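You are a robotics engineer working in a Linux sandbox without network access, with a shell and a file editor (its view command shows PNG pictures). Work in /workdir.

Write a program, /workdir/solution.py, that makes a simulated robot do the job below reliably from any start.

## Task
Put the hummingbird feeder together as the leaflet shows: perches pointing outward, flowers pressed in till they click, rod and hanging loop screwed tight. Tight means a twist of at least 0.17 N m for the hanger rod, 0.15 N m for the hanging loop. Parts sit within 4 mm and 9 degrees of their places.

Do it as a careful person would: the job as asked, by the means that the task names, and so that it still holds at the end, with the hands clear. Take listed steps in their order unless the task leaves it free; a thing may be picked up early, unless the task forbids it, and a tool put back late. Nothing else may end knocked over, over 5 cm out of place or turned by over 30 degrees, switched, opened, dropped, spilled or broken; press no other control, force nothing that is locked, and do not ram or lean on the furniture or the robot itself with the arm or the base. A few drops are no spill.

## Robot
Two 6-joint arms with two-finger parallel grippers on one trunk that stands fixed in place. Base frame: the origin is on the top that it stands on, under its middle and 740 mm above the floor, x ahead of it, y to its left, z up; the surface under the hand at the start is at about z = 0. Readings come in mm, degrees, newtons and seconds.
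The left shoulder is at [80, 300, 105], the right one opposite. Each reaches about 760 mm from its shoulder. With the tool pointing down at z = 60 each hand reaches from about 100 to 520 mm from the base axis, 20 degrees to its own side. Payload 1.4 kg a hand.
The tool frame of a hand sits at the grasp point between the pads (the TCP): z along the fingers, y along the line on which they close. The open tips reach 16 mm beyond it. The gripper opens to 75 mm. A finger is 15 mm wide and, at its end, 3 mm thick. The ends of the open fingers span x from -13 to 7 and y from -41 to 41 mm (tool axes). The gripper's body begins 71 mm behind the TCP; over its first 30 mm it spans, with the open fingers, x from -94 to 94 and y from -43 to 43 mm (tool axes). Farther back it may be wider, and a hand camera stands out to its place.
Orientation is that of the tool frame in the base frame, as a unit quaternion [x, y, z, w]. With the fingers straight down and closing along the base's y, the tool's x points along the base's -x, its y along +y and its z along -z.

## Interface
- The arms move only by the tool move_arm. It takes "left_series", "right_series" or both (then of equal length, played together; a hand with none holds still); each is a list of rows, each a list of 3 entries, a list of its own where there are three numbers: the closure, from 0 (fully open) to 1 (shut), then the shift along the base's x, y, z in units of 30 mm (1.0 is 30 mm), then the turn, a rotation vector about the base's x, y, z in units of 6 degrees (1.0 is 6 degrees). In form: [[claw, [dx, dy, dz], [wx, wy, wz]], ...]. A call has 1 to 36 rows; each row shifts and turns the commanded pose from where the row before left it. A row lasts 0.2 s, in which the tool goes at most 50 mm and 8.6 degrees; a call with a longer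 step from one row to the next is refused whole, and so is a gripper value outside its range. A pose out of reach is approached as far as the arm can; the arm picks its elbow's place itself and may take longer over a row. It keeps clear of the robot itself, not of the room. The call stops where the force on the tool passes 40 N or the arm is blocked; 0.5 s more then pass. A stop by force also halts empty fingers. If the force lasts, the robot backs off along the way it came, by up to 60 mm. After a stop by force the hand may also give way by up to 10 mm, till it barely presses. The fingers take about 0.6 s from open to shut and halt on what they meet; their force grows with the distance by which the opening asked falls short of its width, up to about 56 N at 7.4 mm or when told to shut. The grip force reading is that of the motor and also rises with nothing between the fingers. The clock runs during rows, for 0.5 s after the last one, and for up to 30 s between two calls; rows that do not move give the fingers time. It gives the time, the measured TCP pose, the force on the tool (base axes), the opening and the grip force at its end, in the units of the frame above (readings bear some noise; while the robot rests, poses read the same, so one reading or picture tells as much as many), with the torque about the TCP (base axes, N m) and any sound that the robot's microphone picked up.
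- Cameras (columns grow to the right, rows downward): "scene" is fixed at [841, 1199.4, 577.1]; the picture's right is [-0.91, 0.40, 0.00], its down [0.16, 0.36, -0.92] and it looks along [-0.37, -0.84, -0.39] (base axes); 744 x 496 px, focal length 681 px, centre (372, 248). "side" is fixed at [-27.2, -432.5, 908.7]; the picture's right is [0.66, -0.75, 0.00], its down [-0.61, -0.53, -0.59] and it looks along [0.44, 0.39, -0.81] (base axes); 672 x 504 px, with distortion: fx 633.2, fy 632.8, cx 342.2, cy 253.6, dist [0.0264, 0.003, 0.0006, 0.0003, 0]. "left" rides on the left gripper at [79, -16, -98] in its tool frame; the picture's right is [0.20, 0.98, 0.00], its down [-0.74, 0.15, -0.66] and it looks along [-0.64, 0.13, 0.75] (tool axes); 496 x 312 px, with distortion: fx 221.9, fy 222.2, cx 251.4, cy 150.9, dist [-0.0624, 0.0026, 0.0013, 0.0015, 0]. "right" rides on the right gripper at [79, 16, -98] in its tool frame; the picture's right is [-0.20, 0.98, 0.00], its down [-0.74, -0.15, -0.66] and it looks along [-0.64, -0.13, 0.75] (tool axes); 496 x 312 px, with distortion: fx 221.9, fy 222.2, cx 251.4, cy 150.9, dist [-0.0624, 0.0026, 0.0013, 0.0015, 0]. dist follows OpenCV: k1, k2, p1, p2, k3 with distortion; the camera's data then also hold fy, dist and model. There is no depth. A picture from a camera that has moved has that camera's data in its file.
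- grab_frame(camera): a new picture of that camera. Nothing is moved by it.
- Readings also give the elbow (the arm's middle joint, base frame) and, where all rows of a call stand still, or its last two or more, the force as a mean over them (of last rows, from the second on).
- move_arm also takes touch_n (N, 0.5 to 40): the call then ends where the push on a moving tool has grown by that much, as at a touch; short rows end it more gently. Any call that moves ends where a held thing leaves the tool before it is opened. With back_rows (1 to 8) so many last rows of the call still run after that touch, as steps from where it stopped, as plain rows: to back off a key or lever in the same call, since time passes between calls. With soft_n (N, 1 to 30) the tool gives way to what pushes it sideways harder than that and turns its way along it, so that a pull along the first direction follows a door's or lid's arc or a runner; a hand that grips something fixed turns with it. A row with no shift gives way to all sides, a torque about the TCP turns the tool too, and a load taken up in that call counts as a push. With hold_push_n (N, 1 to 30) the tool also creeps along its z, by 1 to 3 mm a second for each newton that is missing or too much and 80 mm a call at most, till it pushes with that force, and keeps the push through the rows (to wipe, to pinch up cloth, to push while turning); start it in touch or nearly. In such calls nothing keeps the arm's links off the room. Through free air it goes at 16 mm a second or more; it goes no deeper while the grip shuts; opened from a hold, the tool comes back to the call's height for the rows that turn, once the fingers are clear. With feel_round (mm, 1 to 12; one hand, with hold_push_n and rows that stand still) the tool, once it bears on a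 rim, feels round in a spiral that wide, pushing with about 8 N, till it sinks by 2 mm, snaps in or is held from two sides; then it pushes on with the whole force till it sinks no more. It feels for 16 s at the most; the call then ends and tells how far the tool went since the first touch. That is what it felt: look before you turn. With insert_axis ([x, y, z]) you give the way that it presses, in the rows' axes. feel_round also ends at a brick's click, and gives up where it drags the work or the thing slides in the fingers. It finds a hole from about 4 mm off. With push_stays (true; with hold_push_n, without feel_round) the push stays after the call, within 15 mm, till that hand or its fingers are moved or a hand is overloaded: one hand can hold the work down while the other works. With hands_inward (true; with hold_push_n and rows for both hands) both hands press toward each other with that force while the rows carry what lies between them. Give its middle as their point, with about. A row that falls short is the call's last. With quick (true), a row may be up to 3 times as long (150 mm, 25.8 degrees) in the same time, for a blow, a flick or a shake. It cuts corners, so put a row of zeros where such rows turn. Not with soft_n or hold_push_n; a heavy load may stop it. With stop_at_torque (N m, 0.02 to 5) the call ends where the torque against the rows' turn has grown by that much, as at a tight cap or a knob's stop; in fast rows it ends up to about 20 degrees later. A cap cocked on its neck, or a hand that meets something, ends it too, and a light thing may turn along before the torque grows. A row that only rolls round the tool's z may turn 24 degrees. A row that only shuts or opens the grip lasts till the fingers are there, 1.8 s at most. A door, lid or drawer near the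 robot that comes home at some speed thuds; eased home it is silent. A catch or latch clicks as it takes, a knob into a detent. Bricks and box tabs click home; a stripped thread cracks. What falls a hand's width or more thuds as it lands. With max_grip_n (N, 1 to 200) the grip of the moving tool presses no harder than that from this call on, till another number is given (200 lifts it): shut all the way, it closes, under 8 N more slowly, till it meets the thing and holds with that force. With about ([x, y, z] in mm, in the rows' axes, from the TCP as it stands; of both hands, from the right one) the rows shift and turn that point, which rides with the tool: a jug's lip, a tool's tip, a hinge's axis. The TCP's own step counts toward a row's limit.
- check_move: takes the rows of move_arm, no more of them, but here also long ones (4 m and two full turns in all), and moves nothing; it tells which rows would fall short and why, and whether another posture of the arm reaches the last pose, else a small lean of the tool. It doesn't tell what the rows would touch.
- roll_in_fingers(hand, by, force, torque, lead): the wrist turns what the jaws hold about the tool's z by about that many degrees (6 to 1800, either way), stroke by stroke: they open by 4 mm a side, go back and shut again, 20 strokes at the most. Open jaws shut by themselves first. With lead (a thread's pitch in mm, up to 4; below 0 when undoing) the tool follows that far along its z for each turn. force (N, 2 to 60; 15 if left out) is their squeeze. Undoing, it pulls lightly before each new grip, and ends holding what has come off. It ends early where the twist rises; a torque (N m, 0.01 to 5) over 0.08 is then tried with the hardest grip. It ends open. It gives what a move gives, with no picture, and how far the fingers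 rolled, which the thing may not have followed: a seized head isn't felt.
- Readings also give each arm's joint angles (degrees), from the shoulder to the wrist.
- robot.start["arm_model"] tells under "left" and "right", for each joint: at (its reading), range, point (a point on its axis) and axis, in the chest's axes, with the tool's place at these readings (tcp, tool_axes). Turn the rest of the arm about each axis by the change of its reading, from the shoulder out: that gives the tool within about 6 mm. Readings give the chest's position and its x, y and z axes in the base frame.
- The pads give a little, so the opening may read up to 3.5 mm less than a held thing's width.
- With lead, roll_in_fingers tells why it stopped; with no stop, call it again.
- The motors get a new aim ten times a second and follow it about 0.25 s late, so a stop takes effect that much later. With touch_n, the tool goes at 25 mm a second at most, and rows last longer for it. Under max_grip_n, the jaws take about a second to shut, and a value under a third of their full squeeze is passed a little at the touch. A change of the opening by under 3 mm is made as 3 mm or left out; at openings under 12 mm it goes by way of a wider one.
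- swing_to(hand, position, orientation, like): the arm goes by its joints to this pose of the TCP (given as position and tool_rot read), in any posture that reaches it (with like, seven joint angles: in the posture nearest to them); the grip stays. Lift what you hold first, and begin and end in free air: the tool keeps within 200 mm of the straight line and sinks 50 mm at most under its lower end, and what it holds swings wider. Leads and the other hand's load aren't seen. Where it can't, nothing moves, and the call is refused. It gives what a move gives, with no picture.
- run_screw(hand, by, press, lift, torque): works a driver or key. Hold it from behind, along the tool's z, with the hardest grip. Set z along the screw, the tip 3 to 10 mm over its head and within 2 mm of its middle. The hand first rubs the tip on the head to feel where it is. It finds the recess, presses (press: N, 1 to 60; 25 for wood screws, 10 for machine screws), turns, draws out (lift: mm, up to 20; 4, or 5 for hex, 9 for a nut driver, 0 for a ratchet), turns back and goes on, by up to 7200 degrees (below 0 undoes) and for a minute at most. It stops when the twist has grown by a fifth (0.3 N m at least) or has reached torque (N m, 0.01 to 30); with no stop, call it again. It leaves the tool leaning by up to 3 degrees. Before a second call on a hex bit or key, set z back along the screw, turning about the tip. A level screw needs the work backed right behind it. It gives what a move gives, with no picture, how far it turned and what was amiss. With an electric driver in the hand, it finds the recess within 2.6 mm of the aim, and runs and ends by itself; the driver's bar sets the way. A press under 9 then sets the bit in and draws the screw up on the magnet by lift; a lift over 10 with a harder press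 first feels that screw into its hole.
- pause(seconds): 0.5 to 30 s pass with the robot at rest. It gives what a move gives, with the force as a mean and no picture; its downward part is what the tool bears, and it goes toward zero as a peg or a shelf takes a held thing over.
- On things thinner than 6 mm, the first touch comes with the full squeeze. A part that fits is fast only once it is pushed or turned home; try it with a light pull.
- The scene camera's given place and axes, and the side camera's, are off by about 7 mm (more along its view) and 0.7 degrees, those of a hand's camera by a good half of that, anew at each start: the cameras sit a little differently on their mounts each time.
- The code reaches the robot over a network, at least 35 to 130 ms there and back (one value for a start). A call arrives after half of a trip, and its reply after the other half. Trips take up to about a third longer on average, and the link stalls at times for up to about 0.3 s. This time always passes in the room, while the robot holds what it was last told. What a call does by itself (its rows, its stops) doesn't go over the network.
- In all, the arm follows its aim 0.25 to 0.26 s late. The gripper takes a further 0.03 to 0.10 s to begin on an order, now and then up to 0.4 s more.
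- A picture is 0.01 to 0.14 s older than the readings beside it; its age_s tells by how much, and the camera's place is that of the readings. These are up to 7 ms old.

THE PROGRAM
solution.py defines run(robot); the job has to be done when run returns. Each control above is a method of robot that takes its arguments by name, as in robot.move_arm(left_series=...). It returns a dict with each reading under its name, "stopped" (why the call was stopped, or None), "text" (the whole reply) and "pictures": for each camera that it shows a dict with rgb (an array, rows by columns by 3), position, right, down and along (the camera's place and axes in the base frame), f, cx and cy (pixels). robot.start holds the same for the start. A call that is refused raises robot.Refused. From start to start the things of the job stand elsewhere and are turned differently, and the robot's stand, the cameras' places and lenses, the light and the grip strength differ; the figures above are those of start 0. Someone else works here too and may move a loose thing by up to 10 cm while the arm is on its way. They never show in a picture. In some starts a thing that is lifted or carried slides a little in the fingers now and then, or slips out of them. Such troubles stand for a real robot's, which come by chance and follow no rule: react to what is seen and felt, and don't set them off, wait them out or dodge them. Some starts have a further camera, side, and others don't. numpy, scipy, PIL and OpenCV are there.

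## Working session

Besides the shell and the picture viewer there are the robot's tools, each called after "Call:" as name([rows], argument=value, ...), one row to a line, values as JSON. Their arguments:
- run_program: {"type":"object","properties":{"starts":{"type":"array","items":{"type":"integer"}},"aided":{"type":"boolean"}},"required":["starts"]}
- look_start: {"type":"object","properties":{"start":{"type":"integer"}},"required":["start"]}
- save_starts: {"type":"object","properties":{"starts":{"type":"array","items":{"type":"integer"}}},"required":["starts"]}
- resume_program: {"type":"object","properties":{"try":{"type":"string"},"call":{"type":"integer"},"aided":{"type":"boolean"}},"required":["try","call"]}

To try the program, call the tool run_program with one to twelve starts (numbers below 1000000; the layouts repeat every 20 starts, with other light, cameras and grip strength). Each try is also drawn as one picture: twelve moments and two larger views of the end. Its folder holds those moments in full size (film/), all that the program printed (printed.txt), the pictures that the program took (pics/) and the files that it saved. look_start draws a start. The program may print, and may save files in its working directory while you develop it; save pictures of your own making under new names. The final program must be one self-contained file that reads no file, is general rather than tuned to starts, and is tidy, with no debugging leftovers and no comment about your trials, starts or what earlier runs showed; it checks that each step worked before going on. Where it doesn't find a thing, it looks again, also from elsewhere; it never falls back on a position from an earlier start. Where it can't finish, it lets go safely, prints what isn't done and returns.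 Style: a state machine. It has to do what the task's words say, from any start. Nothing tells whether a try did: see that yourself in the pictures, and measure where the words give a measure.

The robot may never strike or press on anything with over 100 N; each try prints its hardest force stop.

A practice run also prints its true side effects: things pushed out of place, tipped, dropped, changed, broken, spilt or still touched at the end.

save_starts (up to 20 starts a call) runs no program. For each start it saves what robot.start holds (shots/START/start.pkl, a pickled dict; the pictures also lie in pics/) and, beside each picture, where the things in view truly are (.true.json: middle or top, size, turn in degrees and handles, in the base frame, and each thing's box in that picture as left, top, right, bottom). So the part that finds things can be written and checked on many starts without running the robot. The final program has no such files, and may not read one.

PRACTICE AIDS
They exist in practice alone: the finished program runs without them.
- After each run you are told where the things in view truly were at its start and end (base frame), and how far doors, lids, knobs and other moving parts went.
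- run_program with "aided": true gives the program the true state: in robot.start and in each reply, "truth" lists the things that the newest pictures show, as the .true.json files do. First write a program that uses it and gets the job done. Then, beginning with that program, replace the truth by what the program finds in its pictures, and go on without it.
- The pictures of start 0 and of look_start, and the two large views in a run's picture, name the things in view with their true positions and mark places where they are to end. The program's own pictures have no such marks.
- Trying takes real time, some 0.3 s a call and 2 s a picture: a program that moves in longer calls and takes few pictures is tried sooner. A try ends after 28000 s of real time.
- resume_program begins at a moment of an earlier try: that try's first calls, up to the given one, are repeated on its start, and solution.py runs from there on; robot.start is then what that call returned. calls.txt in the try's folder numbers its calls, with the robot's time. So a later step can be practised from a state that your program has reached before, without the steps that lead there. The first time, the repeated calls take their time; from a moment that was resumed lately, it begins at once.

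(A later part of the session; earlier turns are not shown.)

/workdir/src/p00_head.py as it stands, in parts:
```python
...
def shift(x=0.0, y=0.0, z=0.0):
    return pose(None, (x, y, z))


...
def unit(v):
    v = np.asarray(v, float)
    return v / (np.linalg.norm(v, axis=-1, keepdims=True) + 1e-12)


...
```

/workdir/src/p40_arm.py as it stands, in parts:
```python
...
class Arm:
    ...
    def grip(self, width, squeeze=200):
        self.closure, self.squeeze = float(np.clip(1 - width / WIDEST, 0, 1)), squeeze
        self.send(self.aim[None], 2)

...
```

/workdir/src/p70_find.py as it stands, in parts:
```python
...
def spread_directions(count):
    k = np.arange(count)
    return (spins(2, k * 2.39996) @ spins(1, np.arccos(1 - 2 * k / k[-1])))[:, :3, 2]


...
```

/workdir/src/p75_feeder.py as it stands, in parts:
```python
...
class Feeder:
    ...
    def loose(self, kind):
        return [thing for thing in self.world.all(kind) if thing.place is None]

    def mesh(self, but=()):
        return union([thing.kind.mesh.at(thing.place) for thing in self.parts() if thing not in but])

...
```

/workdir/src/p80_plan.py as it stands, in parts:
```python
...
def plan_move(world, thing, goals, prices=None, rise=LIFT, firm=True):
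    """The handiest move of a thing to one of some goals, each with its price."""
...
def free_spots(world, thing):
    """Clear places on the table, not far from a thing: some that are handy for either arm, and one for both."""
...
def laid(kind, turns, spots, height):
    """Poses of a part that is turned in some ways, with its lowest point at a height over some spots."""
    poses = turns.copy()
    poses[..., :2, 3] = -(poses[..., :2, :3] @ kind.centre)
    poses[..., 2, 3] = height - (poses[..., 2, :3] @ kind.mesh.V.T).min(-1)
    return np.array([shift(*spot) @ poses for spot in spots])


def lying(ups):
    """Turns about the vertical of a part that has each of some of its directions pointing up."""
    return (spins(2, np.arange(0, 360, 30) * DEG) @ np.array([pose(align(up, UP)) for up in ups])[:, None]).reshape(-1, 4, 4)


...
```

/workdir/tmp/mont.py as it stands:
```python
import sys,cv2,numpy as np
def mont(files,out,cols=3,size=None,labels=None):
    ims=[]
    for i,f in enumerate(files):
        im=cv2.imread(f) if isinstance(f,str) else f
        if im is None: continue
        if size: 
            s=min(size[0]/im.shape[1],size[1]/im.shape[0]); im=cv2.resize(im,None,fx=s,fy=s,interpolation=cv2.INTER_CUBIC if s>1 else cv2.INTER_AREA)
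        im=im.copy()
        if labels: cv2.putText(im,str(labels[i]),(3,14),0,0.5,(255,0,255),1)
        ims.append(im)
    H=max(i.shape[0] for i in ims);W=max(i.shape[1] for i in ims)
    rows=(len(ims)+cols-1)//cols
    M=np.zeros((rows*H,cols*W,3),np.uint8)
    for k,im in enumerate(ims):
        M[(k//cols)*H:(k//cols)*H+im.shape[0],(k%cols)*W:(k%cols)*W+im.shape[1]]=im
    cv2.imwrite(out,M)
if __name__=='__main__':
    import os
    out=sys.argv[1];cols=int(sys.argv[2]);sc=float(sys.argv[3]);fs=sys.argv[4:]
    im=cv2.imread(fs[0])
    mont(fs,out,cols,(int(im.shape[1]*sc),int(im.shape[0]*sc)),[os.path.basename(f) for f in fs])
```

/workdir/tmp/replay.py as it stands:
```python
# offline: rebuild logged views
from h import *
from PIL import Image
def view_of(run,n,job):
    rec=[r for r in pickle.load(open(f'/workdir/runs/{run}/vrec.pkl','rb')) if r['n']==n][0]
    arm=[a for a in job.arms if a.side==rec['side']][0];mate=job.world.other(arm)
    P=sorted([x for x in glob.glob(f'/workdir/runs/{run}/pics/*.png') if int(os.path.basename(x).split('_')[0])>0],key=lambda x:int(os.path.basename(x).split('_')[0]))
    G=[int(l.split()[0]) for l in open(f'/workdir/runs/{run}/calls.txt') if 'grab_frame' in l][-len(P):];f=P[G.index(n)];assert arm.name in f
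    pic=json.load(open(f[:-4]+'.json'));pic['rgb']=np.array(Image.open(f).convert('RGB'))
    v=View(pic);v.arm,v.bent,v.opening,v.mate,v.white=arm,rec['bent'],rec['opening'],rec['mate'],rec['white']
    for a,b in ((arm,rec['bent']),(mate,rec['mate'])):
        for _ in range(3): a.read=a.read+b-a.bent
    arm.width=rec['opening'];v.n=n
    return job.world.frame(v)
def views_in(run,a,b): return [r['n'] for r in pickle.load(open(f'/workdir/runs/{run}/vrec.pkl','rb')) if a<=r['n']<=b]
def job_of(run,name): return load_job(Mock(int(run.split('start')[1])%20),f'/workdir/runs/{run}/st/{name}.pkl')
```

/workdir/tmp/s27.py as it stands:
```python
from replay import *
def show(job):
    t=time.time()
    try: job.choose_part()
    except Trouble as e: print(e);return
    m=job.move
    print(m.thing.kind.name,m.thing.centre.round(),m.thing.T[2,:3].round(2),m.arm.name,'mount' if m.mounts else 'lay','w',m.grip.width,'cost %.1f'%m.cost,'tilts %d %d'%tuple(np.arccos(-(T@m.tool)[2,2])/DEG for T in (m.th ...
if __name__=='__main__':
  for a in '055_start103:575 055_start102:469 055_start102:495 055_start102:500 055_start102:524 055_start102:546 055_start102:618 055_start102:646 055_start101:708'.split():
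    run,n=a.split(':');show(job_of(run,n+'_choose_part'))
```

Call:
run_program(starts=[103,104,105,106,107,108], aided=true)

```text
start 103: the program ran to its end; ended at 2374 s after 1216 calls; force stops 0; side effects: none; picture: runs/056_start103/film.png
truly, at the start (base frame, mm): feeder basin middle [417.0, -127.0, 34.0], turned 173.0 degrees; feeder cover middle [297.0, -401.0, 10.0], turned 176.0 degrees; bird perch middle [156.0, 252.0, 6.0], turned -139.0 degrees; bird perch middle [172.0, 192.0, 6.0], turned 65.0 degrees; bird perch middle [333.0, 72.0, 14.0], turned -18.0 degrees; bird perch middle [224.0, -67.0, 6.0], turned 135.0 degrees; ant moat middle [529.0, -478.0, 10.0], turned 34.0 degrees; feeding flower middle [475.0, 303.0, 11.0], turned -72.0 degrees; feeding flower middle [465.0, 161.0, 11.0], turned 39.0 degrees; feeding flower middle [463.0, 59.0, 11.0], turned 14.0 degrees; feeding flower middle [217.0, 37.0, 11.0], turned -5.0 degrees; hanger rod middle [470.0, -310.0, 66.0], turned -90.0 degrees; hanging loop middle [248.0, -168.0, 8.0], turned -12.0 degrees; leaflet middle [669.0, -3.0, 133.0], turned -94.0 degrees
truly, at the end (base frame, mm): feeder basin middle [338.0, -39.0, 34.0], turned 129.0 degrees; feeder cover middle [337.0, -39.0, 44.0], turned -141.0 degrees; bird perch middle [275.0, 39.0, 24.0], turned 129.0 degrees; bird perch middle [416.0, 24.0, 24.0], turned 39.0 degrees; bird perch middle [402.0, -117.0, 24.0], turned -51.0 degrees; bird perch middle [260.0, -102.0, 24.0], turned -141.0 degrees; ant moat middle [338.0, -40.0, 139.0], turned 75.0 degrees; feeding flower middle [306.0, 0.0, 40.0], turned -78.0 degrees; feeding flower middle [376.0, -8.0, 40.0], turned 35.0 degrees; feeding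 flower middle [369.0, -78.0, 40.0], turned 9.0 degrees; feeding flower middle [299.0, -71.0, 40.0], turned -8.0 degrees; hanger rod middle [338.0, -39.0, 107.0], turned 17.0 degrees; hanging loop middle [339.0, -39.0, 174.0], turned 48.0 degrees
line_up: let go on purpose
perch 1 is on
perch 2 is on
perch 3 is on
perch 4 is on
cover 1 is on
flower 1 is on
flower 2 is on
flower 3 is on
flower 4 is on
line_up: let go on purpose
rod 1 is on
rod is tight, at about 0.38 N m
moat 1 is on
loop 1 is on
loop is tight, at about 0.44 N m
the feeder is together

start 104: the program ran to its end; ended at 2282 s after 1113 calls; force stops 0; side effects: none; picture: runs/056_start104/film.png
truly, at the start (base frame, mm): feeder basin middle [324.0, -87.0, 34.0], turned 7.0 degrees; feeder cover middle [202.0, -304.0, 10.0], turned 90.0 degrees; bird perch middle [503.0, 67.0, 6.0], turned -151.0 degrees; bird perch middle [264.0, 358.0, 6.0], turned 180.0 degrees; bird perch middle [490.0, -7.0, 6.0], turned 98.0 degrees; bird perch middle [299.0, 132.0, 6.0], turned -35.0 degrees; ant moat middle [505.0, -196.0, 10.0], turned -24.0 degrees; feeding flower middle [525.0, 198.0, 11.0], turned 73.0 degrees; feeding flower middle [482.0, 150.0, 10.0], turned 69.0 degrees; feeding flower middle [503.0, 277.0, 11.0], turned 158.0 degrees; feeding flower middle [503.0, -122.0, 11.0], turned 173.0 degrees; hanger rod middle [470.0, -310.0, 66.0], turned -90.0 degrees; hanging loop middle [535.0, -457.0, 8.0], turned -141.0 degrees; leaflet middle [655.0, -160.0, 133.0], turned -91.0 degrees
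truly, at the end (base frame, mm): feeder basin middle [248.0, -24.0, 34.0], turned 7.0 degrees; feeder cover middle [249.0, -23.0, 44.0], turned -174.0 degrees; bird perch middle [237.0, 76.0, 24.0], turned 97.0 degrees; bird perch middle [149.0, -35.0, 24.0], turned -173.0 degrees; bird perch middle [348.0, -12.0, 24.0], turned 7.0 degrees; bird perch middle [260.0, -123.0, 24.0], turned -83.0 degrees; ant moat middle [249.0, -23.0, 139.0], turned -55.0 degrees; feeding flower middle [199.0, -29.0, 40.0], turned 18.0 degrees; feeding flower middle [298.0, -18.0, 40.0], turned -50.0 degrees; feeding flower middle [243.0, 26.0, 40.0], turned 106.0 degrees; feeding flower middle [254.0, -73.0, 40.0], turned 178.0 degrees; hanger rod middle [248.0, -24.0, 107.0], turned -83.0 degrees; hanging loop middle [248.0, -24.0, 174.0], turned 177.0 degrees
perch 1 is on
perch 2 is on
perch 3 is on
perch 4 is on
line_up: let go on purpose
cover 1 is on
flower 1 is on
flower 2 is on
flower 3 is on
enter: the flower is not seen well in the fingers
flower 4 is on
rod 1 is on
rod is tight, at about 0.33 N m
grasp: the fingers did not close on the moat as they should
line_up: let go on purpose
moat 1 is on
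grasp: the right arm was stopped: stopped in row 9 (right hand): the held thing left the tool; the commanded pose is now the measured one
line_up: let go on purpose
loop 1 is on
loop is tight, at about 0.29 N m
the feeder is together

start 105: the program ran to its end; ended at 1143 s after 513 calls; force stops 0; side effects: none; picture: runs/056_start105/film.png
truly, at the start (base frame, mm): feeder basin middle [413.0, 41.0, 34.0], turned -87.0 degrees; feeder cover middle [196.0, -75.0, 10.0], turned 156.0 degrees; bird perch middle [173.0, 216.0, 6.0], turned -86.0 degrees; bird perch middle [487.0, 278.0, 6.0], turned 153.0 degrees; bird perch middle [255.0, 100.0, 6.0], turned 28.0 degrees; bird perch middle [304.0, 228.0, 15.0], turned 17.0 degrees; ant moat middle [429.0, -136.0, 10.0], turned -144.0 degrees; feeding flower middle [231.0, 169.0, 11.0], turned 93.0 degrees; feeding flower middle [434.0, 438.0, 11.0], turned 146.0 degrees; feeding flower middle [278.0, 337.0, 11.0], turned 141.0 degrees; feeding flower middle [275.0, 401.0, 11.0], turned 22.0 degrees; hanger rod middle [470.0, -210.0, 66.0], turned -90.0 degrees; hanging loop middle [402.0, -362.0, 8.0], turned 140.0 degrees; leaflet middle [668.0, 95.0, 133.0], turned -95.0 degrees
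truly, at the end (base frame, mm): feeder basin middle [337.0, 20.0, 34.0], turned -102.0 degrees; feeder cover middle [196.0, -75.0, 10.0], turned 156.0 degrees; bird perch middle [315.0, -77.0, 24.0], turned -103.0 degrees; bird perch middle [358.0, 119.0, 24.0], turned 78.0 degrees; bird perch middle [435.0, 0.0, 24.0], turned -12.0 degrees; bird perch middle [315.0, -202.0, 15.0], turned 4.0 degrees; ant moat middle [429.0, -136.0, 10.0], turned -144.0 degrees; feeding flower middle [231.0, 169.0, 11.0], turned 93.0 degrees; feeding flower middle [434.0, 438.0, 11.0], turned 146.0 degrees; feeding flower middle [278.0, 337.0, 11.0], turned 141.0 degrees; feeding flower middle [275.0, 401.0, 11.0], turned 22.0 degrees; hanger rod middle [470.0, -210.0, 66.0], turned -90.0 degrees; hanging loop middle [402.0, -362.0, 8.0], turned 140.0 degrees
perch 1 is on
perch 2 is on
perch 3 is on
lay_down: the right arm was stopped: stopped in row 16 (right hand): the held thing left the tool; the commanded pose is now the measured one
grasp: the right arm was stopped: stopped in row 9 (right hand): the held thing left the tool; the commanded pose is now the measured one
not done: perch, cover, flower, rod, moat, loop

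start 106: the program ran to its end; ended at 1950 s after 921 calls; force stops 0; side effects: none; picture: runs/056_start106/film.png
truly, at the start (base frame, mm): feeder basin middle [300.0, -100.0, 34.0], turned -179.0 degrees; feeder cover middle [298.0, -327.0, 10.0], turned 166.0 degrees; bird perch middle [161.0, 143.0, 6.0], turned -176.0 degrees; bird perch middle [290.0, 375.0, 6.0], turned 138.0 degrees; bird perch middle [488.0, 157.0, 6.0], turned 40.0 degrees; bird perch middle [286.0, 261.0, 6.0], turned 100.0 degrees; ant moat middle [502.0, -250.0, 10.0], turned 60.0 degrees; feeding flower middle [485.0, 4.0, 11.0], turned 46.0 degrees; feeding flower middle [401.0, 48.0, 11.0], turned -66.0 degrees; feeding flower middle [497.0, 304.0, 11.0], turned -63.0 degrees; feeding flower middle [310.0, 87.0, 11.0], turned -53.0 degrees; hanger rod middle [470.0, -310.0, 66.0], turned -90.0 degrees; hanging loop middle [546.0, -397.0, 8.0], turned -120.0 degrees; leaflet middle [658.0, 2.0, 133.0], turned -89.0 degrees
truly, at the end (base frame, mm): feeder basin middle [239.0, -32.0, 34.0], turned -165.0 degrees; feeder cover middle [239.0, -32.0, 44.0], turned -167.0 degrees; bird perch middle [142.0, -58.0, 24.0], turned -165.0 degrees; bird perch middle [265.0, -129.0, 24.0], turned -75.0 degrees; bird perch middle [213.0, 65.0, 24.0], turned 105.0 degrees; bird perch middle [336.0, -6.0, 24.0], turned 15.0 degrees; ant moat middle [239.0, -32.0, 139.0], turned 76.0 degrees; feeding flower middle [250.0, -81.0, 40.0], turned -171.0 degrees; feeding flower middle [190.0, -43.0, 40.0], turned -74.0 degrees; feeding flower middle [288.0, -21.0, 40.0], turned -73.0 degrees; feeding flower middle [228.0, 17.0, 40.0], turned -59.0 degrees; hanger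 rod middle [239.0, -32.0, 107.0], turned -66.0 degrees; hanging loop middle [240.0, -32.0, 174.0], turned 18.0 degrees
perch 1 is on
perch 2 is on
perch 3 is on
perch 4 is on
line_up: let go on purpose
cover 1 is on
flower 1 is on
flower 2 is on
flower 3 is on
flower 4 is on
rod 1 is on
rod is tight, at about 0.33 N m
line_up: let go on purpose
moat 1 is on
line_up: let go on purpose
loop 1 is on
loop is tight, at about 0.45 N m
the feeder is together

start 107: the program ran to its end; ended at 1776 s after 833 calls; force stops 0; side effects: none; picture: runs/056_start107/film.png
truly, at the start (base frame, mm): feeder basin middle [229.0, 106.0, 34.0], turned -77.0 degrees; feeder cover middle [242.0, -192.0, 10.0], turned -103.0 degrees; bird perch middle [197.0, 482.0, 6.0], turned -45.0 degrees; bird perch middle [305.0, 435.0, 14.0], turned 36.0 degrees; bird perch middle [199.0, 349.0, 6.0], turned -47.0 degrees; bird perch middle [532.0, 353.0, 6.0], turned 47.0 degrees; ant moat middle [519.0, -274.0, 10.0], turned 115.0 degrees; feeding flower middle [513.0, 491.0, 11.0], turned -102.0 degrees; feeding flower middle [363.0, 538.0, 11.0], turned 62.0 degrees; feeding flower middle [385.0, 159.0, 11.0], turned 6.0 degrees; feeding flower middle [496.0, 239.0, 11.0], turned 144.0 degrees; hanger rod middle [470.0, -110.0, 66.0], turned -90.0 degrees; hanging loop middle [425.0, -279.0, 8.0], turned 1.0 degrees; leaflet middle [644.0, 66.0, 133.0], turned -90.0 degrees
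truly, at the end (base frame, mm): feeder basin middle [249.0, 23.0, 34.0], turned -49.0 degrees; feeder cover middle [249.0, 23.0, 44.0], turned -51.0 degrees; bird perch middle [324.0, 89.0, 24.0], turned 45.0 degrees; bird perch middle [183.0, 98.0, 24.0], turned 131.0 degrees; bird perch middle [315.0, -53.0, 24.0], turned -49.0 degrees; bird perch middle [174.0, -44.0, 24.0], turned -139.0 degrees; ant moat middle [249.0, 23.0, 139.0], turned 158.0 degrees; feeding flower middle [281.0, -16.0, 40.0], turned -137.0 degrees; feeding flower middle [288.0, 54.0, 40.0], turned -25.0 degrees; feeding flower middle [218.0, 62.0, 40.0], turned -6.0 degrees; feeding flower middle [210.0, -8.0, 40.0], turned 128.0 degrees; hanger rod middle [249.0, 23.0, 107.0], turned -20.0 degrees; hanging loop middle [249.0, 23.0, 174.0], turned 157.0 degrees
line_up: let go on purpose
perch 1 is on
perch 2 is on
perch 3 is on
perch 4 is on
cover 1 is on
line_up: let go on purpose
flower 1 is on
flower 2 is on
flower 3 is on
flower 4 is on
line_up: let go on purpose
approach: the rod is not as it was seen
rod 1 is on
rod is tight, at about 0.40 N m
moat 1 is on
loop 1 is on
loop is tight, at about 0.40 N m
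the feeder is together

start 108: the program ran to its end; ended at 2002 s after 923 calls; force stops 0; side effects: none; picture: runs/056_start108/film.png
truly, at the start (base frame, mm): feeder basin middle [312.0, 68.0, 34.0], turned -101.0 degrees; feeder cover middle [224.0, -230.0, 10.0], turned 126.0 degrees; bird perch middle [454.0, 269.0, 12.0], turned 91.0 degrees; bird perch middle [291.0, 238.0, 6.0], turned -132.0 degrees; bird perch middle [503.0, 353.0, 6.0], turned 143.0 degrees; bird perch middle [530.0, 527.0, 6.0], turned 15.0 degrees; ant moat middle [427.0, -197.0, 17.0], turned -11.0 degrees; feeding flower middle [357.0, 573.0, 11.0], turned 13.0 degrees; feeding flower middle [474.0, 413.0, 11.0], turned -131.0 degrees; feeding flower middle [499.0, 123.0, 11.0], turned -33.0 degrees; feeding flower middle [247.0, 432.0, 11.0], turned 10.0 degrees; hanger rod middle [470.0, -110.0, 66.0], turned -90.0 degrees; hanging loop middle [464.0, -294.0, 8.0], turned 105.0 degrees
truly, at the end (base frame, mm): feeder basin middle [259.0, 14.0, 34.0], turned -147.0 degrees; feeder cover middle [259.0, 13.0, 44.0], turned -148.0 degrees; bird perch middle [205.0, 98.0, 24.0], turned 123.0 degrees; bird perch middle [174.0, -40.0, 24.0], turned -147.0 degrees; bird perch middle [344.0, 67.0, 24.0], turned 32.0 degrees; bird perch middle [313.0, -71.0, 24.0], turned -57.0 degrees; ant moat middle [258.0, 13.0, 139.0], turned 47.0 degrees; feeding flower middle [301.0, 40.0, 40.0], turned -13.0 degrees; feeding flower middle [216.0, -13.0, 40.0], turned -154.0 degrees; feeding flower middle [285.0, -29.0, 40.0], turned -43.0 degrees; feeding flower middle [232.0, 56.0, 40.0], turned -13.0 degrees; hanger rod middle [259.0, 14.0, 107.0], turned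 -91.0 degrees; hanging loop middle [259.0, 14.0, 174.0], turned 122.0 degrees
perch 1 is on
perch 2 is on
perch 3 is on
perch 4 is on
cover 1 is on
flower 1 is on
flower 2 is on
flower 3 is on
flower 4 is on
line_up: let go on purpose
rod 1 is on
rod is tight, at about 0.46 N m
line_up: let go on purpose
moat 1 is on
line_up: let go on purpose
loop 1 is on
loop is tight, at about 0.43 N m
the feeder is together
```

```bash
cd /workdir && for s in 103 104 105 106 107 108; do python tmp/brief.py 056_start$s | cut -c1-330 | grep -v "c[0-9]\.[0-9] t[0-9/]*: L[hW]*\[[-0-9.]*\] p3=[-0-9.]*\( p9.*\)\?$"; done; grep -n "plan\|truth" runs/056_start105/log.txt | tail -32 | cut -c1-150
```

```text
== 056_start103

69 basin r lay w14 c10.1 t14/14:
93 perch r mount w13.3 c2.4 t21/15: L LETGO perch 70 [288.  28. 117.] [([156.0, 252.0, 6.0], 37), ([172.0, 192.0, 6.0], 37), ([333.0, 72.0, 14.0], 90), ([232.0, 95.0, 15.0], 175)] !!(let go on purpose @103) R S
154 perch l lay w13.3 c4.7 t8/7: S
203 perch r lay w5.7 c17.5 t32/54: S
264 perch l lay w13.3 c54.9 t0/56: S
292 perch r lay w13.3 c55.1 t29/55: S
319 perch r lay w5.7 c19.5 t43/55: S
448 flower l mount w30 c1.7 t14/15: Lh[4.8] p3=1.0 <snap> p9=0.0
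535 rod r mount w5.5 c2.1 t22/22: L LETGO rod 1.0 [333. -46. 175.] [([269.0, -114.0, 48.0], 111)] !!(let go on purpose @547) R S S
579 rod r mount w7.5 c10.1 t43/67: Lhhh[6.0]~1.8 p3=2.6 Tssssssssssssssssss|s|s| 167:-0.04 162:0.04 156:0.07 150:0.02 144:0.09 138:0.05 132:0.06 {rod-basin 94 loop-rod 124 basin 130} Tss|s|s| 167:-0.05 162:0.02 156:0.05 150:0.04 144:0.09 138:0.05 132:0.07 {rod-basin 0 loop-rod 218 basin 130} Tss|s|s| 166:0.00 161:0.01 155:0.06 1
1120 loop r mount w19.7 c7.1 t42/59: LWh[5.6]~-1.6 p3=-1.4 Tssssssss| 86:-0.01 81:0.01 77:0.22 71:0.31 65:0.33 59:0.39 53:0.43 48:0.50 {rod-basin 248 loop-rod 31 basin 129} I end call 1216 t 2374 cpu 77 wall 2470 mem 483
== 056_start104
 S
94 basin r lay w14 c3.2 t14/14:
142 perch l mount w13.3 c3.2 t7/29: L Lh[10.2] p3=2.7
190 perch l lay w13.3 c8.7 t28/30: S
242 cover r mount w33.5 c1.3 t15/14: L LETGO cover 0.5 [ 291. -164.  166.] [([313.0, -174.0, 32.0], 18)] !!(let go on purpose @253) R S
406 flower l lay w30 c8.6 t8/45: S
433 flower l mount w30 c2.6 t20/22: Lhh !!(the flower is not seen well in the fingers @445) R S
496 rod r mount w5.5 c2.4 t22/22: Lhh[2.9] p3=-0.1 Tsssssssssssssssssssssssssssssssssssss| -14:-0.04 -19:0.04 -24:0.25 -31:0.15 -36:0.25 -42:0.37 -48:0.39 {rod-basin 279 loop-rod 293 basin 7}
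725 moat r mount w49.4 c2.7 t22/22: !!(the fingers did not close on the moat as they should @728) R S
749 moat r mount w49.4 c6.0 t29/67: L LETGO moat 1.0 [251. -32. 191.] [([534.0, -62.0, 10.0], 0)] !!(let go on purpose @759) R S
815 loop r mount w19.7 c7.9 t42/59: !!(the right arm was stopped: stopped in row 9 (right hand): the held thing left the tool; th @819) R S
840 loop r lay w19.7 c17.0 t35/45: S
867 loop r mount w19.7 c5.2 t37/37: L <thud> LETGO loop 1.0 [251. -29. 194.] [([348.0, -141.0, 7.0], 103)] !!(let go on purpose @879) R S
904 loop r lay w19.7 c18.9 t14/23: S
930 loop r mount w19.7 c8.0 t43/59: LWh[7.5]h[8.1]h[8.4]hh[8.0] LWh[8.5]hh[8.1]h[7.6]h[2.7] p3=-0.2 Tsssssss| T 24:-0.01 19:0.04 14:0.21 8:0.25 2:0.35 -4:0.33 {rod-basin 270 loop-rod 260 basin 7} I end call 1113 t 2282 cpu 94 wall 2304 mem 594
== 056_start105

69 basin l lay w14 c7.8 t14/14:
90 perch l mount w13.3 c2.5 t15/22: Lhh[14.1]~6.9 p3=2.2
146 perch l mount w13.3 c3.0 t21/14: Lhh[15.6]h[12.6] p3=2.2
184 perch l lay w13.3 c54.9 t0/56: S
210 perch r lay w13.3 c55.3 t0/64: S
235 perch r lay w13.3 c55.3 t0/64: !!(the right arm was stopped: stopped in row 16 (right hand): the held thing left the tool; t @245) R S
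260 perch r lay w13.3 c45.8 t15/71: !!(the right arm was stopped: stopped in row 9 (right hand): the held thing left the tool; th @263) R S
285 perch r lay w13.3 c45.8 t15/71: S
312 perch l lay w13.3 c54.5 t22/62: S
340 perch r lay w13.3 c55.3 t0/64: S
365 perch r lay w13.3 c55.3 t0/64: S
390 perch r lay w13.3 c55.3 t0/64: S
416 perch r lay w13.3 c55.3 t0/64: S
441 perch r lay w13.3 c55.2 t0/64: S
466 perch r lay w13.3 c55.2 t0/64: S
491 perch r lay w13.3 c55.2 t0/64: R end call 513 t 1142 cpu 62 wall 850 mem 483
== 056_start106

71 basin r lay w14 c3.2 t7/7:
93 perch l mount w13.3 c2.1 t21/14: Lhhh[15.5]hh[13.1] p3=2.1
150 perch l mount w13.3 c2.0 t22/15: Lhh[13.9]~8.9 p3=2.5
225 perch l lay w13.3 c8.0 t22/22: S
250 perch r mount w13.3 c2.3 t22/15: Lhhh[16.0]hh[15.7] LWh[11.9] p3=3.8
309 cover r mount w33.5 c0.9 t7/7: L LETGO cover 80 [283. -62. 141.] [([306.0, -66.0, 49.0], 24)] !!(let go on purpose @320) R S
406 flower l mount w30 c1.7 t15/14: Lhhh[5.3] p3=1.1 <snap> p9=0.1
446 flower l mount w30 c1.9 t14/15: Lhh[5.9] p3=-0.1 <snap> p9=-0.8
520 rod r mount w5.5 c1.9 t22/22: Lhhh[2.3] p3=1.9 Tssssssssssssssssssssssssssss| 12:-0.03 6:0.05 2:0.29 -4:0.37 -10:0.29 -16:0.24 -21:0.39 {rod-basin 114 loop-rod 291 basin -165}
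713 moat r mount w49.4 c2.0 t22/22: L <thud> LETGO moat 0.5 [ 408. -109.  205.] [([442.0, -92.0, 10.0], 0)] !!(let go on purpose @723) R S
741 moat r mount w49.4 c1.9 t22/22: Lh[33.2]hh[25.5] p3=0.9
784 loop r mount w19.7 c7.8 t41/59: L <thud> LETGO loop 40 [245. -35. 221.] [([376.0, 87.0, 29.0], 103)] !!(let go on purpose @795) R S
820 loop l mount w19.7 c21.0 t28/74: LWhh[2.6] p3=0.7 Tssssss| T 62:-0.05 56:-0.01 52:0.22 46:0.25 40:0.26 34:0.34 29:0.36 23:0.44 17:0.51 {rod-basin 99 loop-rod 84 basin -165} I end call 921 t 1950 cpu 58 wall 2001 mem 487
== 056_start107

68 basin l lay w14 c2.7 t7/7:
90 perch l mount w13.3 c1.9 t19/15: L LETGO perch 1.0 [309.  78.  79.] [([325.0, 92.0, 31.0], 19), ([305.0, 435.0, 14.0], 90), ([199.0, 349.0, 6.0], 37), ([532.0, 353.0, 6.0], 37)] !!(let go on purpose @101) R S
175 perch l lay w13.3 c5.2 t15/14: S
226 perch l lay w5.7 c16.9 t48/34: S
302 flower l mount w30 c1.3 t7/7: L LETGO flower 1.0 [215.  60.  85.] [([513.0, 491.0, 11.0], 0), ([363.0, 538.0, 11.0], 0), ([215.0, 59.0, 41.0], 0), ([496.0, 239.0, 11.0], 0)] !!(let go on purpose @313) Rh P10 <snap> P16
432 rod r mount w5.5 c2.5 t22/22: L <thud> LETGO rod 0.6 [297.  -7. 235.] [([515.0, 81.0, 10.0], 93)] !!(let go on purpose @443) R S
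467 rod l mount w5.5 c3.4 t25/37: !!(the rod is not as it was seen @467) R S
485 rod l mount w7.5 c7.6 t33/60: Lh[2.1] p3=1.6 Tsssssssssssssssssssssssssssss| 68:-0.06 64:0.08 59:0.26 53:0.35 48:0.46 {rod-basin 40 loop-rod 9 basin -48}
697 loop r mount w19.7 c9.0 t43/60: LWh[8.0]hh[4.9]~-0.2 p3=0.3 Tsssssss| T 9:-0.01 4:0.01 -1:0.27 -7:0.32 -12:0.40 -18:0.45 -24:0.46 {rod-basin 29 loop-rod 177 basin -49} I end call 833 t 1776 cpu 61 wall 1682 mem 485
== 056_start108

71 basin l lay w14 c2.7 t14/14:
142 perch l lay w13.3 c7.1 t28/29: S
198 perch l lay w5.7 c18.3 t8/63: S
227 perch r mount w13.3 c2.4 t14/22: Lhhh[15.9]hhh[11.0] p3=2.3
442 rod r mount w5.5 c2.5 t22/22: L LETGO rod 30 [256.   6. 190.] [([260.0, 12.0, 113.0], 0)] !!(let go on purpose @453) R Tssssssssssssssssssssssssssssssssssssssss| 180:0.02 176:0.02 170:0.33 165:0.33 160:0.43 154:0.52 {rod-basin 65 loop-rod 187 basin -147}
689 moat r mount w49.4 c3.5 t24/22: L LETGO moat 70 [242.  12. 258.] [([83.0, 68.0, 10.0], 0)] !!(let go on purpose @700) R S
759 loop r lay w19.7 c17.9 t4/9: S
785 loop r mount w19.7 c7.5 t41/59: L <thud> LETGO loop 70 [264.   8. 252.] [([304.0, 144.0, 7.0], 103)] !!(let go on purpose @795) R S
821 loop l mount w19.7 c7.4 t42/60: LWh[1.5] p3=0.5 Tsssssss| -26:-0.02 -31:0.02 -35:0.26 -41:0.26 -47:0.33 -53:0.41 -59:0.49 {rod-basin 56 loop-rod 213 basin -147} I end call 923 t 2002 cpu 62 wall 1969 mem 485
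11:  plan basin [413.  41.  34.] [0. 0. 1.] left lay w 14 cost 7.8 tilts 14 14 to [340.  20.   0.]
30:  truth [337.0, 20.0, 34.0] -102.0 0 mine [335.7  20.8  34.2] 
32:  plan perch [254. 100.   6.] [-0.62  0.    0.78] left mount w 13.3 cost 2.5 tilts 15 22 to [318. -63.   9.]
67:  truth [435.0, 0.0, 24.0] -12.0 3 mine [434.9  -0.3  24.7] 
69:  plan perch [485. 278.   5.] [-0.59 -0.02  0.8 ] left mount w 13.3 cost 2.7 tilts 28 7 to [354. 104.  10.]
103:  truth [358.0, 118.0, 24.0] 78.0 1 mine [356.8 119.2  25.5] 
105:  plan perch [173. 217.   5.] [-0.59  0.01  0.8 ] left mount w 13.3 cost 3.0 tilts 21 14 to [318. -63.  10.]
149:  truth [315.0, -77.0, 24.0] -103.0 3 mine [314.7 -76.9  25.6] 
151:  plan perch [304. 228.  15.] [ 0.  0. -1.] left lay w 13.3 cost 54.9 tilts 0 56 to [ 298. -217.   32.]
168:  truth [327.0, -240.0, 15.0] 18.0 175 mine [ 318.4 -222.7   27.3] 
176:  plan perch [ 326. -239.   15.] [ 0. -0. -1.] right lay w 13.3 cost 55.3 tilts 0 64 to [ 305. -243.   35.]
193:  truth [326.0, -221.0, 15.0] 7.0 175 mine [ 324.9 -238.8   26.2] 
201:  plan perch [ 325. -219.   15.] [ 0. -0. -1.] right lay w 13.3 cost 55.3 tilts 0 64 to [ 305. -239.   35.]
227:  plan perch [ 295. -227.   15.] [ 0. -0. -1.] right lay w 13.3 cost 45.8 tilts 15 71 to [259. 236.  52.]
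251:  plan perch [ 297. -225.   15.] [ 0. -0. -1.] right lay w 13.3 cost 45.8 tilts 15 71 to [259. 236.  52.]
269:  truth [258.0, 268.0, 15.0] -133.0 175 mine [259.7 252.1  30. ] 
277:  plan perch [258. 267.  15.] [ 0.  0. -1.] left lay w 13.3 cost 54.5 tilts 22 62 to [ 295. -224.   25.]
295:  truth [336.0, -242.0, 15.0] 37.0 175 mine [ 316.9 -223.1   22.9] 
303:  plan perch [ 335. -241.   15.] [ 0.  0. -1.] right lay w 13.3 cost 55.3 tilts 0 64 to [ 309. -243.   35.]
320:  truth [329.0, -218.0, 15.0] 9.0 175 mine [ 328.8 -240.5   25.9] 
328:  plan perch [ 328. -217.   15.] [ 0. -0. -1.] right lay w 13.3 cost 55.3 tilts 0 64 to [ 305. -239.   35.]
345:  truth [330.0, -220.0, 15.0] 6.0 175 mine [ 324.8 -236.9   25.9] 
353:  plan perch [ 329. -218.   15.] [ 0. -0. -1.] right lay w 13.3 cost 55.3 tilts 0 64 to [ 305. -239.   35.]
371:  truth [326.0, -216.0, 15.0] 1.0 175 mine [ 324.9 -235.3   26.2] 
379:  plan perch [ 324. -215.   15.] [ 0.  0. -1.] right lay w 13.3 cost 55.3 tilts 0 64 to [ 305. -241.   35.]
396:  truth [315.0, -207.0, 15.0] 8.0 175 mine [ 317.5 -227.8   26.4] 
404:  plan perch [ 314. -204.   15.] [ 0. -0. -1.] right lay w 13.3 cost 55.2 tilts 0 64 to [ 301. -237.   35.]
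421:  truth [312.0, -203.0, 15.0] 8.0 175 mine [ 315.4 -223.1   25.7] 
429:  plan perch [ 310. -202.   15.] [ 0. -0. -1.] right lay w 13.3 cost 55.2 tilts 0 64 to [ 301. -237.   35.]
446:  truth [316.0, -205.0, 15.0] 7.0 175 mine [ 315.5 -223.1   26.5] 
454:  plan perch [ 315. -203.   15.] [ 0. -0. -1.] right lay w 13.3 cost 55.2 tilts 0 64 to [ 301. -237.   35.]
471:  truth [315.0, -202.0, 15.0] 4.0 175 mine [ 313.6 -222.7   26.5] 
```

```bash
cd /workdir && ls shots | tr '\n' ' '; python - <<'E'
import glob,json,collections
for s in sorted(glob.glob('shots/*'),key=lambda s:int(s.split('/')[1])):
    T={}
    for f in glob.glob(s+'/**/*.true.json',recursive=True):
        d=json.load(open(f));d=d if isinstance(d,list) else d.get('things',d)
        for t in d: T[(t['name'],tuple(t['centre']))]=t
    odd=[(t['name'].split()[-1],t['centre'],t['tilt']) for t in T.values() if 'tilt' in t and not((t['tilt']<3 and 'loop' not in t['name']) or ('perch' in t['name'] and t['tilt']==37) or ('loop' in t['name'] and 100<t['tilt']<106))]
    print(s,odd)
E
python tmp/brief.py 056_start103 | grep "rod r mount w7.5"; python tmp/brief.py 055_start105 | grep "lay"
```

```text
0 1 10 11 12 13 14 15 16 17 18 19 2 3 4 5 6 7 8 9 shots/0 [('moat', [504.0, -377.0, 16.0], 15), ('flower', [275.0, 313.0, 11.0], 180)]
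shots/1 [('flower', [305.0, 122.0, 10.0], 42), ('flower', [433.0, 323.0, 10.0], 42)]
shots/2 []
shots/3 [('perch', [333.0, 72.0, 14.0], 90)]
shots/4 [('flower', [482.0, 150.0, 10.0], 42)]
shots/5 [('perch', [304.0, 228.0, 15.0], 175)]
shots/6 []
shots/7 [('perch', [305.0, 435.0, 14.0], 90)]
shots/8 [('perch', [454.0, 269.0, 12.0], 75), ('moat', [427.0, -197.0, 17.0], 18)]
shots/9 [('moat', [436.0, -209.0, 19.0], 25)]
shots/10 [('flower', [435.0, 421.0, 10.0], 42)]
shots/11 [('flower', [383.0, 374.0, 10.0], 42), ('flower', [264.0, 338.0, 10.0], 42), ('loop', [449.0, -321.0, 14.0], 80)]
shots/12 [('perch', [247.0, 454.0, 12.0], 75), ('flower', [408.0, 390.0, 11.0], 47)]
shots/13 [('flower', [396.0, 232.0, 10.0], 42)]
shots/14 [('flower', [432.0, 465.0, 11.0], 47)]
shots/15 []
shots/16 [('flower', [351.0, 142.0, 10.0], 42)]
shots/17 [('perch', [286.0, 257.0, 19.0], 24), ('flower', [267.0, 372.0, 10.0], 42)]
shots/18 [('flower', [490.0, 113.0, 11.0], 180)]
shots/19 []
579 rod r mount w7.5 c10.1 t43/67: Lhhh[6.0]~1.8 p3=2.6 Tssssssssssssssssss|s|s| 167:-0.04 162:0.04 156:0.07 150:0.02 144:0.09 138:0.05 132:0.06 {rod-basin 94 loop-rod 124 basin 130} Tss|s|s| 167:-0.05 162:0.02 156:0.05 150:0.04 144:0.09 138:0.05 132:0.07 {rod-basin 0 loop-rod 218 basin 130} Tss|s|s| 166:0.00 161:0.01 155:0.06 148:0.07 143:0.05 137:0.05 131:0.04 {rod-basin 266 loop-rod 312 basin 130} Tss|s|s| 166:-0.04 161:0.01 155:0.06 149:0.04 143:0.06 137:0.06 131:0.07 {rod-basin 172 loop-rod 46 basin 130} Tss|s|s| 167:-0.02 161:0.03 155:0.05 149:0.04 143:0.05 137:0.06 131:0.05 {rod-basin 75 loop-rod 143 basin 130} Tss|s|s| 166:-0.01 161:-0.04 155:0.02 149:0.05 143:0.06 137:0.09 131:0.07 {rod-basin 338 loop-rod 240 basin 130} Tss|s|s| 166:-0.02 161:0.02 155:0.06 149:0.06 143:0.04 137:0.08 131:0.03 {rod-basin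 242 loop-rod 336 basin 130} Tss|s|s| 165:-0.04 160:0.02 154:0.05 148:0.06 142:0.07 136:0.05 130:0.05 {rod-basin 143 loop-rod 75 basin 130} Tss|ss|ss|ssssssssss| 164:-0.03 160:0.01 154:0.37 149:0.44 143:0.39 137:0.39 131:0.44 {rod-basin 259 loop-rod 319 basin 130}
70 basin l lay w14 c7.8 t14/14: !!(the left arm was stopped: stopped in row 6 (left hand): the held thing left the tool; the  @80) R FF
92 basin l lay w14 c6.5 t14/14:
210 perch l lay w13.3 c54.9 t0/56: S
232 perch l lay w13.3 c38.5 t37/47:
236 perch l lay w13.3 c54.9 t14/63: S
260 perch r lay w13.3 c39.8 t30/51: S
```

```bash
cd /workdir/tmp && cat > s28.py <<'E'
from s27 import *
for a in '056_start105:184 056_start105:210 056_start105:260 056_start105:312 056_start103:203 056_start103:264 056_start103:292 056_start103:319'.split():
    run,n=a.split(':');show(job_of(run,n+'_choose_part'))
E
python s28.py; grep -n "plan\|truth" ../runs/056_start103/log.txt | sed -n 8,22p | cut -c1-150
```

```text
perch [304. 228.  15.] [ 0.  0. -1.] left lay w 13.3 cost 54.9 tilts 0 56 to [ 298. -217.   32.] [ 0.08  0.83 -0.55] 1s
perch [ 326. -239.   15.] [ 0. -0. -1.] right lay w 13.3 cost 55.3 tilts 0 64 to [ 305. -243.   35.] [-0.05 -0.9  -0.43] 1s
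perch [ 295. -227.   15.] [ 0. -0. -1.] right lay w 13.3 cost 45.8 tilts 15 71 to [259. 236.  52.] [-0.83  0.55 -0.11] 1s
perch [258. 267.  15.] [ 0.  0. -1.] left lay w 13.3 cost 54.5 tilts 22 62 to [ 295. -224.   25.] [ 0.21  0.89 -0.4 ] 1s
perch [332.  73.  14.] [ 0.36  0.93 -0.01] right lay w 5.7 cost 17.5 tilts 32 54 to [ 374. -220.    4.] [-0.42  0.32  0.85] 1s
perch [231.  94.  15.] [ 0.  0. -1.] left lay w 13.3 cost 54.9 tilts 0 56 to [227. 155.  32.] [ 0.08  0.83 -0.55] 1s
perch [136. -62.  15.] [ 0.  0. -1.] right lay w 13.3 cost 55.1 tilts 29 55 to [ 323. -229.   29.] [ 0.45 -0.8  -0.4 ] 1s
perch [ 341. -237.   14.] [ 0.37 -0.93  0.  ] right lay w 5.7 cost 19.5 tilts 43 55 to [ 357. -218.   11.] [-0.57 -0.37  0.73] 1s
124:  plan perch [151. -57.   5.] [-0.6  0.   0.8] right mount w 13.3 cost 2.0 tilts 22 14 to [284.  23.  11.]
154:  truth [275.0, 34.0, 24.0] 129.0 3 mine [273.1  35.8  26. ] 
156:  plan perch [332.  73.  14.] [ 0.36  0.93 -0.01] right lay w 5.7 cost 17.5 tilts 32 54 to [ 374. -220.    4.]
174:  truth [357.0, -230.0, 6.0] -149.0 37 mine [ 353.9 -225.5   10.1] 
182:  plan perch [ 356. -229.    5.] [-0.61  0.    0.79] right mount w 13.3 cost 2.2 tilts 22 15 to [ 389. -111.   12.]
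216:  truth [400.0, -123.0, 24.0] -52.0 3 mine [ 399.8 -124.2   25.6] 
218:  plan perch [231.  94.  15.] [ 0.  0. -1.] left lay w 13.3 cost 54.9 tilts 0 56 to [227. 155.  32.]
235:  truth [138.0, -62.0, 15.0] -46.0 175 mine [148.4 -47.8  23.7] 
243:  plan perch [136. -62.  15.] [ 0.  0. -1.] right lay w 13.3 cost 55.1 tilts 29 55 to [ 323. -229.   29.]
261:  truth [342.0, -237.0, 14.0] -43.0 90 mine [ 347.1 -229.2   20.5] 
269:  plan perch [ 341. -237.   14.] [ 0.37 -0.93  0.  ] right lay w 5.7 cost 19.5 tilts 43 55 to [ 357. -218.   11.]
286:  truth [346.0, -240.0, 6.0] -117.0 37 mine [ 348.9 -236.7   13.5] 
294:  plan perch [ 345. -240.    5.] [-0.6   0.01  0.8 ] right mount w 13.3 cost 3.1 tilts 29 7 to [270. -98.  10.]
328:  truth [259.0, -106.0, 24.0] -142.0 3 mine [ 256.1 -107.4   25.1] 
330:  plan cover [ 297. -401.   10.] [-0. -0.  1.] right mount w 33.5 cost 1.1 tilts 14 15 to [335. -45.  35.]
```

```bash
cd /workdir/tmp && cat > s29.py <<'E'
from dev import *
def com(mesh):
    C=mesh.V[mesh.F];v=np.linalg.det(C);return v@C.sum(1)/4/v.sum(),v.sum()/6
def basins(kind,n=3000,k=19):
    ups=spread_directions(n);c=com(kind.mesh)[0]
    h=((c-kind.mesh.V)@ups.T).max(0)
    from scipy.spatial import cKDTree
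    d,near=cKDTree(ups).query(ups,k)
    step=near[np.arange(n),((h[near]-h[:,None])/(d+1e-9)).argmin(1)]
    for _ in range(8): step=step[step]
    return ups,h,step
ims=[]
for kind in (PERCH,FLOWER,LOOP,MOAT,ROD):
    ups,h,step=basins(kind);print(kind.name,com(kind.mesh))
    E,cnt=np.unique(step,return_counts=True)
    if kind.repeat>90:
        for e,c in zip(E,cnt): print('   ',ups[e].round(2),round(h[e],1),c)
    else: print('   ',sorted({(int(np.arccos(ups[e,2])/DEG/4)*4) for e in E}),[(int(np.arccos(ups[i,2])/DEG),int(np.arccos(ups[step[i],2])/DEG)) for i in range(0,3000,100)])
    if kind is PERCH:
        for u in [(0.08,0.83,-0.55),(-0.05,-0.9,-0.43),(0.21,0.89,-0.4),(0.45,-0.8,-0.4),(-0.83,0.55,-0.11),(-0.42,0.32,0.85),(-0.57,-0.37,0.73),(0,1,-0.1),(0,1,-.2),(-1,0,0),(-1,0,-.2)]:
            i=(ups@unit(u)).argmax();print('     ',u,'->',ups[step[i]].round(2),round(h[i],1))
        lon,lat=np.meshgrid(np.linspace(-np.pi,np.pi,720),np.linspace(0,np.pi,360));U=np.stack([np.sin(lat)*np.cos(lon),np.sin(lat)*np.sin(lon),np.cos(lat)],-1).reshape(-1,3)
        from scipy.spatial import cKDTree
        i=cKDTree(ups).query(U)[1];col=(ups[step[i]]*110+128);hh=((com(kind.mesh)[0]-kind.mesh.V)@U.T).max(0)
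        im=(col*(0.7+0.3*((hh%1)>0.25))[:,None]).reshape(360,720,3).astype(np.uint8)
        cv2.imwrite('o.png',cv2.resize(im,None,fx=1.5,fy=1.5))
E
python s29.py
```

```text
perch (array([ 8.96,  0.  , 21.62]), np.float64(5277.114389681448))
    [-0.6  0.   0.8] 13.4 525
    [-0.14 -0.68  0.72] 16.7 65
    [0.37 0.93 0.06] 12.2 642
    [ 1.    0.02 -0.01] 15.7 242
    [ 0.37 -0.93 -0.04] 12.2 494
    [-0.99 -0.   -0.11] 26.4 31
    [ 0.33 -0.88 -0.35] 14.0 56
    [ 0.29 -0.82 -0.5 ] 14.4 40
    [-0. -0. -1.] 8.9 905
      (0.08, 0.83, -0.55) -> [-0. -0. -1.] 19.8
      (-0.05, -0.9, -0.43) -> [ 0.29 -0.82 -0.5 ] 23.1
      (0.21, 0.89, -0.4) -> [0.37 0.93 0.06] 17.6
      (0.45, -0.8, -0.4) -> [ 0.33 -0.88 -0.35] 16.1
      (-0.83, 0.55, -0.11) -> [-0.99 -0.   -0.11] 33.5
      (-0.42, 0.32, 0.85) -> [-0.6  0.   0.8] 17.1
      (-0.57, -0.37, 0.73) -> [-0.6  0.   0.8] 20.0
      (0, 1, -0.1) -> [0.37 0.93 0.06] 21.9
      (0, 1, -0.2) -> [0.37 0.93 0.06] 21.4
      (-1, 0, 0) -> [-0.6  0.   0.8] 26.4
      (-1, 0, -0.2) -> [-0. -0. -1.] 26.7
flower (array([ 0.  ,  0.  , 15.38]), np.float64(6821.328814328833))
    [0, 40, 44, 88, 180] [(0, 0), (21, 44), (29, 44), (36, 45), (42, 44), (48, 44), (53, 44), (57, 44), (62, 45), (66, 44), (70, 44), (74, 44), (78, 89), (82, 89), (86, 89), (90, 90), (93, 88), (97, 89), (101, 89), (105, 89), (109, 180), (113, 180), (117, 180), (122, 180), (126, 180), (131, 180), (137, 180), (143, 180), (150, 180), (159, 180)]
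loop (array([-0.  ,  0.  , 14.56]), np.float64(6341.367565239256))
    [0. 0. 1.] 14.6 250
    [-0.96  0.18  0.19] 12.5 101
    [ 0.96 -0.22  0.18] 12.6 118
    [ 0.15  0.97 -0.18] 9.5 605
    [-0.19  0.96 -0.19] 9.5 655
    [ 0.15 -0.97 -0.2 ] 9.5 574
    [-0.06 -0.98 -0.21] 9.5 697
moat (array([-0.  ,  0.  ,  7.52]), np.float64(15201.657851318187))
    [0, 88, 180] [(0, 0), (21, 0), (29, 0), (36, 0), (42, 0), (48, 0), (53, 0), (57, 0), (62, 0), (66, 0), (70, 0), (74, 0), (78, 89), (82, 89), (86, 90), (90, 90), (93, 89), (97, 90), (101, 89), (105, 89), (109, 90), (113, 89), (117, 180), (122, 180), (126, 180), (131, 180), (137, 180), (143, 180), (150, 180), (159, 180)]
rod (array([-0.  ,  0.  , 25.32]), np.float64(11754.981161129186))
    [0, 92] [(0, 0), (21, 0), (29, 93), (36, 92), (42, 92), (48, 92), (53, 92), (57, 93), (62, 92), (66, 92), (70, 92), (74, 92), (78, 92), (82, 92), (86, 92), (90, 92), (93, 92), (97, 92), (101, 92), (105, 92), (109, 92), (113, 93), (117, 93), (122, 93), (126, 92), (131, 93), (137, 93), (143, 93), (150, 93), (159, 92)]
```

View /workdir/tmp/o.png

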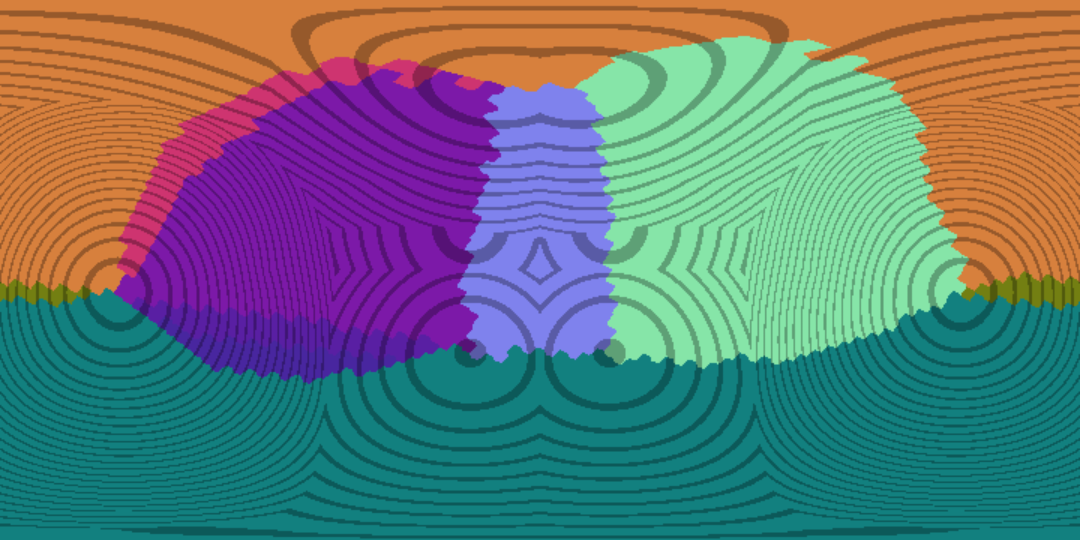

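```bash
cd /workdir/tmp && cat > s30.py <<'E'
from s27 import *
job=job_of('056_start105','210_choose_part');W=job.world;th=job.feeder.loose(PERCH)[0]
spots=free_spots(W,th);print(spots)
for u in [(0.36,0.93,0),(0.36,-0.93,0),(0.36,-0.91,-0.2),(0.36,-0.85,-0.36),(0.6,-0.78,-0.2),(0.7,-0.7,-0.1),(0,-1,0),(0,-1,-.2),(1,0,0),(1,0,-.2),(-1,0,0),(-1,0,.2),(-1,0,.4),(-.7,.5,.3)]:
    P=laid(PERCH,lying([unit(u)]),spots,1.5).reshape(-1,4,4)
    for h in (0,7):
        m=plan_move(W,th,shift(z=h)@P,None,firm=False)
        print(u,h,'%.1f'%m.cost,*([m.arm.name,m.grip.width,'tilts %d %d'%tuple(np.arccos(-(T@m.tool)[2,2])/DEG for T in (m.thing.T,m.goal)),'closing z %.2f %.2f'%tuple((T@m.tool)[2,1] for T in (m.thing.T,m.goal))] if m.arm else []))
E
python s30.py; sed -n '/^def hand_balls/,/^def /p' ../src/p30*
```

```text
[[ 156.   88.]
 [ 260.  252.]
 [ 324. -240.]
 [ 288. -324.]
 [ 144.   72.]]
(0.36, 0.93, 0) 0 inf
(0.36, 0.93, 0) 7 inf
(0.36, -0.93, 0) 0 inf
(0.36, -0.93, 0) 7 inf
(0.36, -0.91, -0.2) 0 inf
(0.36, -0.91, -0.2) 7 inf
(0.36, -0.85, -0.36) 0 inf
(0.36, -0.85, -0.36) 7 5.8 right 13.3 tilts 7 65 closing z -0.00 0.86
(0.6, -0.78, -0.2) 0 inf
(0.6, -0.78, -0.2) 7 inf
(0.7, -0.7, -0.1) 0 inf
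(0.7, -0.7, -0.1) 7 inf
(0, -1, 0) 0 inf
(0, -1, 0) 7 inf
(0, -1, -0.2) 0 inf
(0, -1, -0.2) 7 inf
(1, 0, 0) 0 inf
(1, 0, 0) 7 inf
(1, 0, -0.2) 0 inf
(1, 0, -0.2) 7 inf
(-1, 0, 0) 0 inf
(-1, 0, 0) 7 inf
(-1, 0, 0.2) 0 inf
(-1, 0, 0.2) 7 inf
(-1, 0, 0.4) 0 inf
(-1, 0, 0.4) 7 inf
(-0.7, 0.5, 0.3) 0 inf
(-0.7, 0.5, 0.3) 7 inf
def hand_balls(side, width):
    """Balls that fill the fingers, the gripper's body and its camera, in the tool's frame."""
    finger = FINGER_BALLS + (0, width / 2, 0, 0)
    rail = [(x, y, -72, 14) for x in (-78, -55, -32, -5) for y in (-34, -12, 12, 34)]
    rest = [(-44, 0, -98, 36), (-75, 0, -95, 20), (5, -6 * side, -110, 8), (25, -9 * side, -110, 8),
            (45, -12 * side, -110, 8), (62, -14 * side, -110, 8), (88, -18 * side, -108, 21)]
    return np.vstack([finger, finger * (1, -1, 1, 1), rail, rest])


def carry(frames, balls):
```

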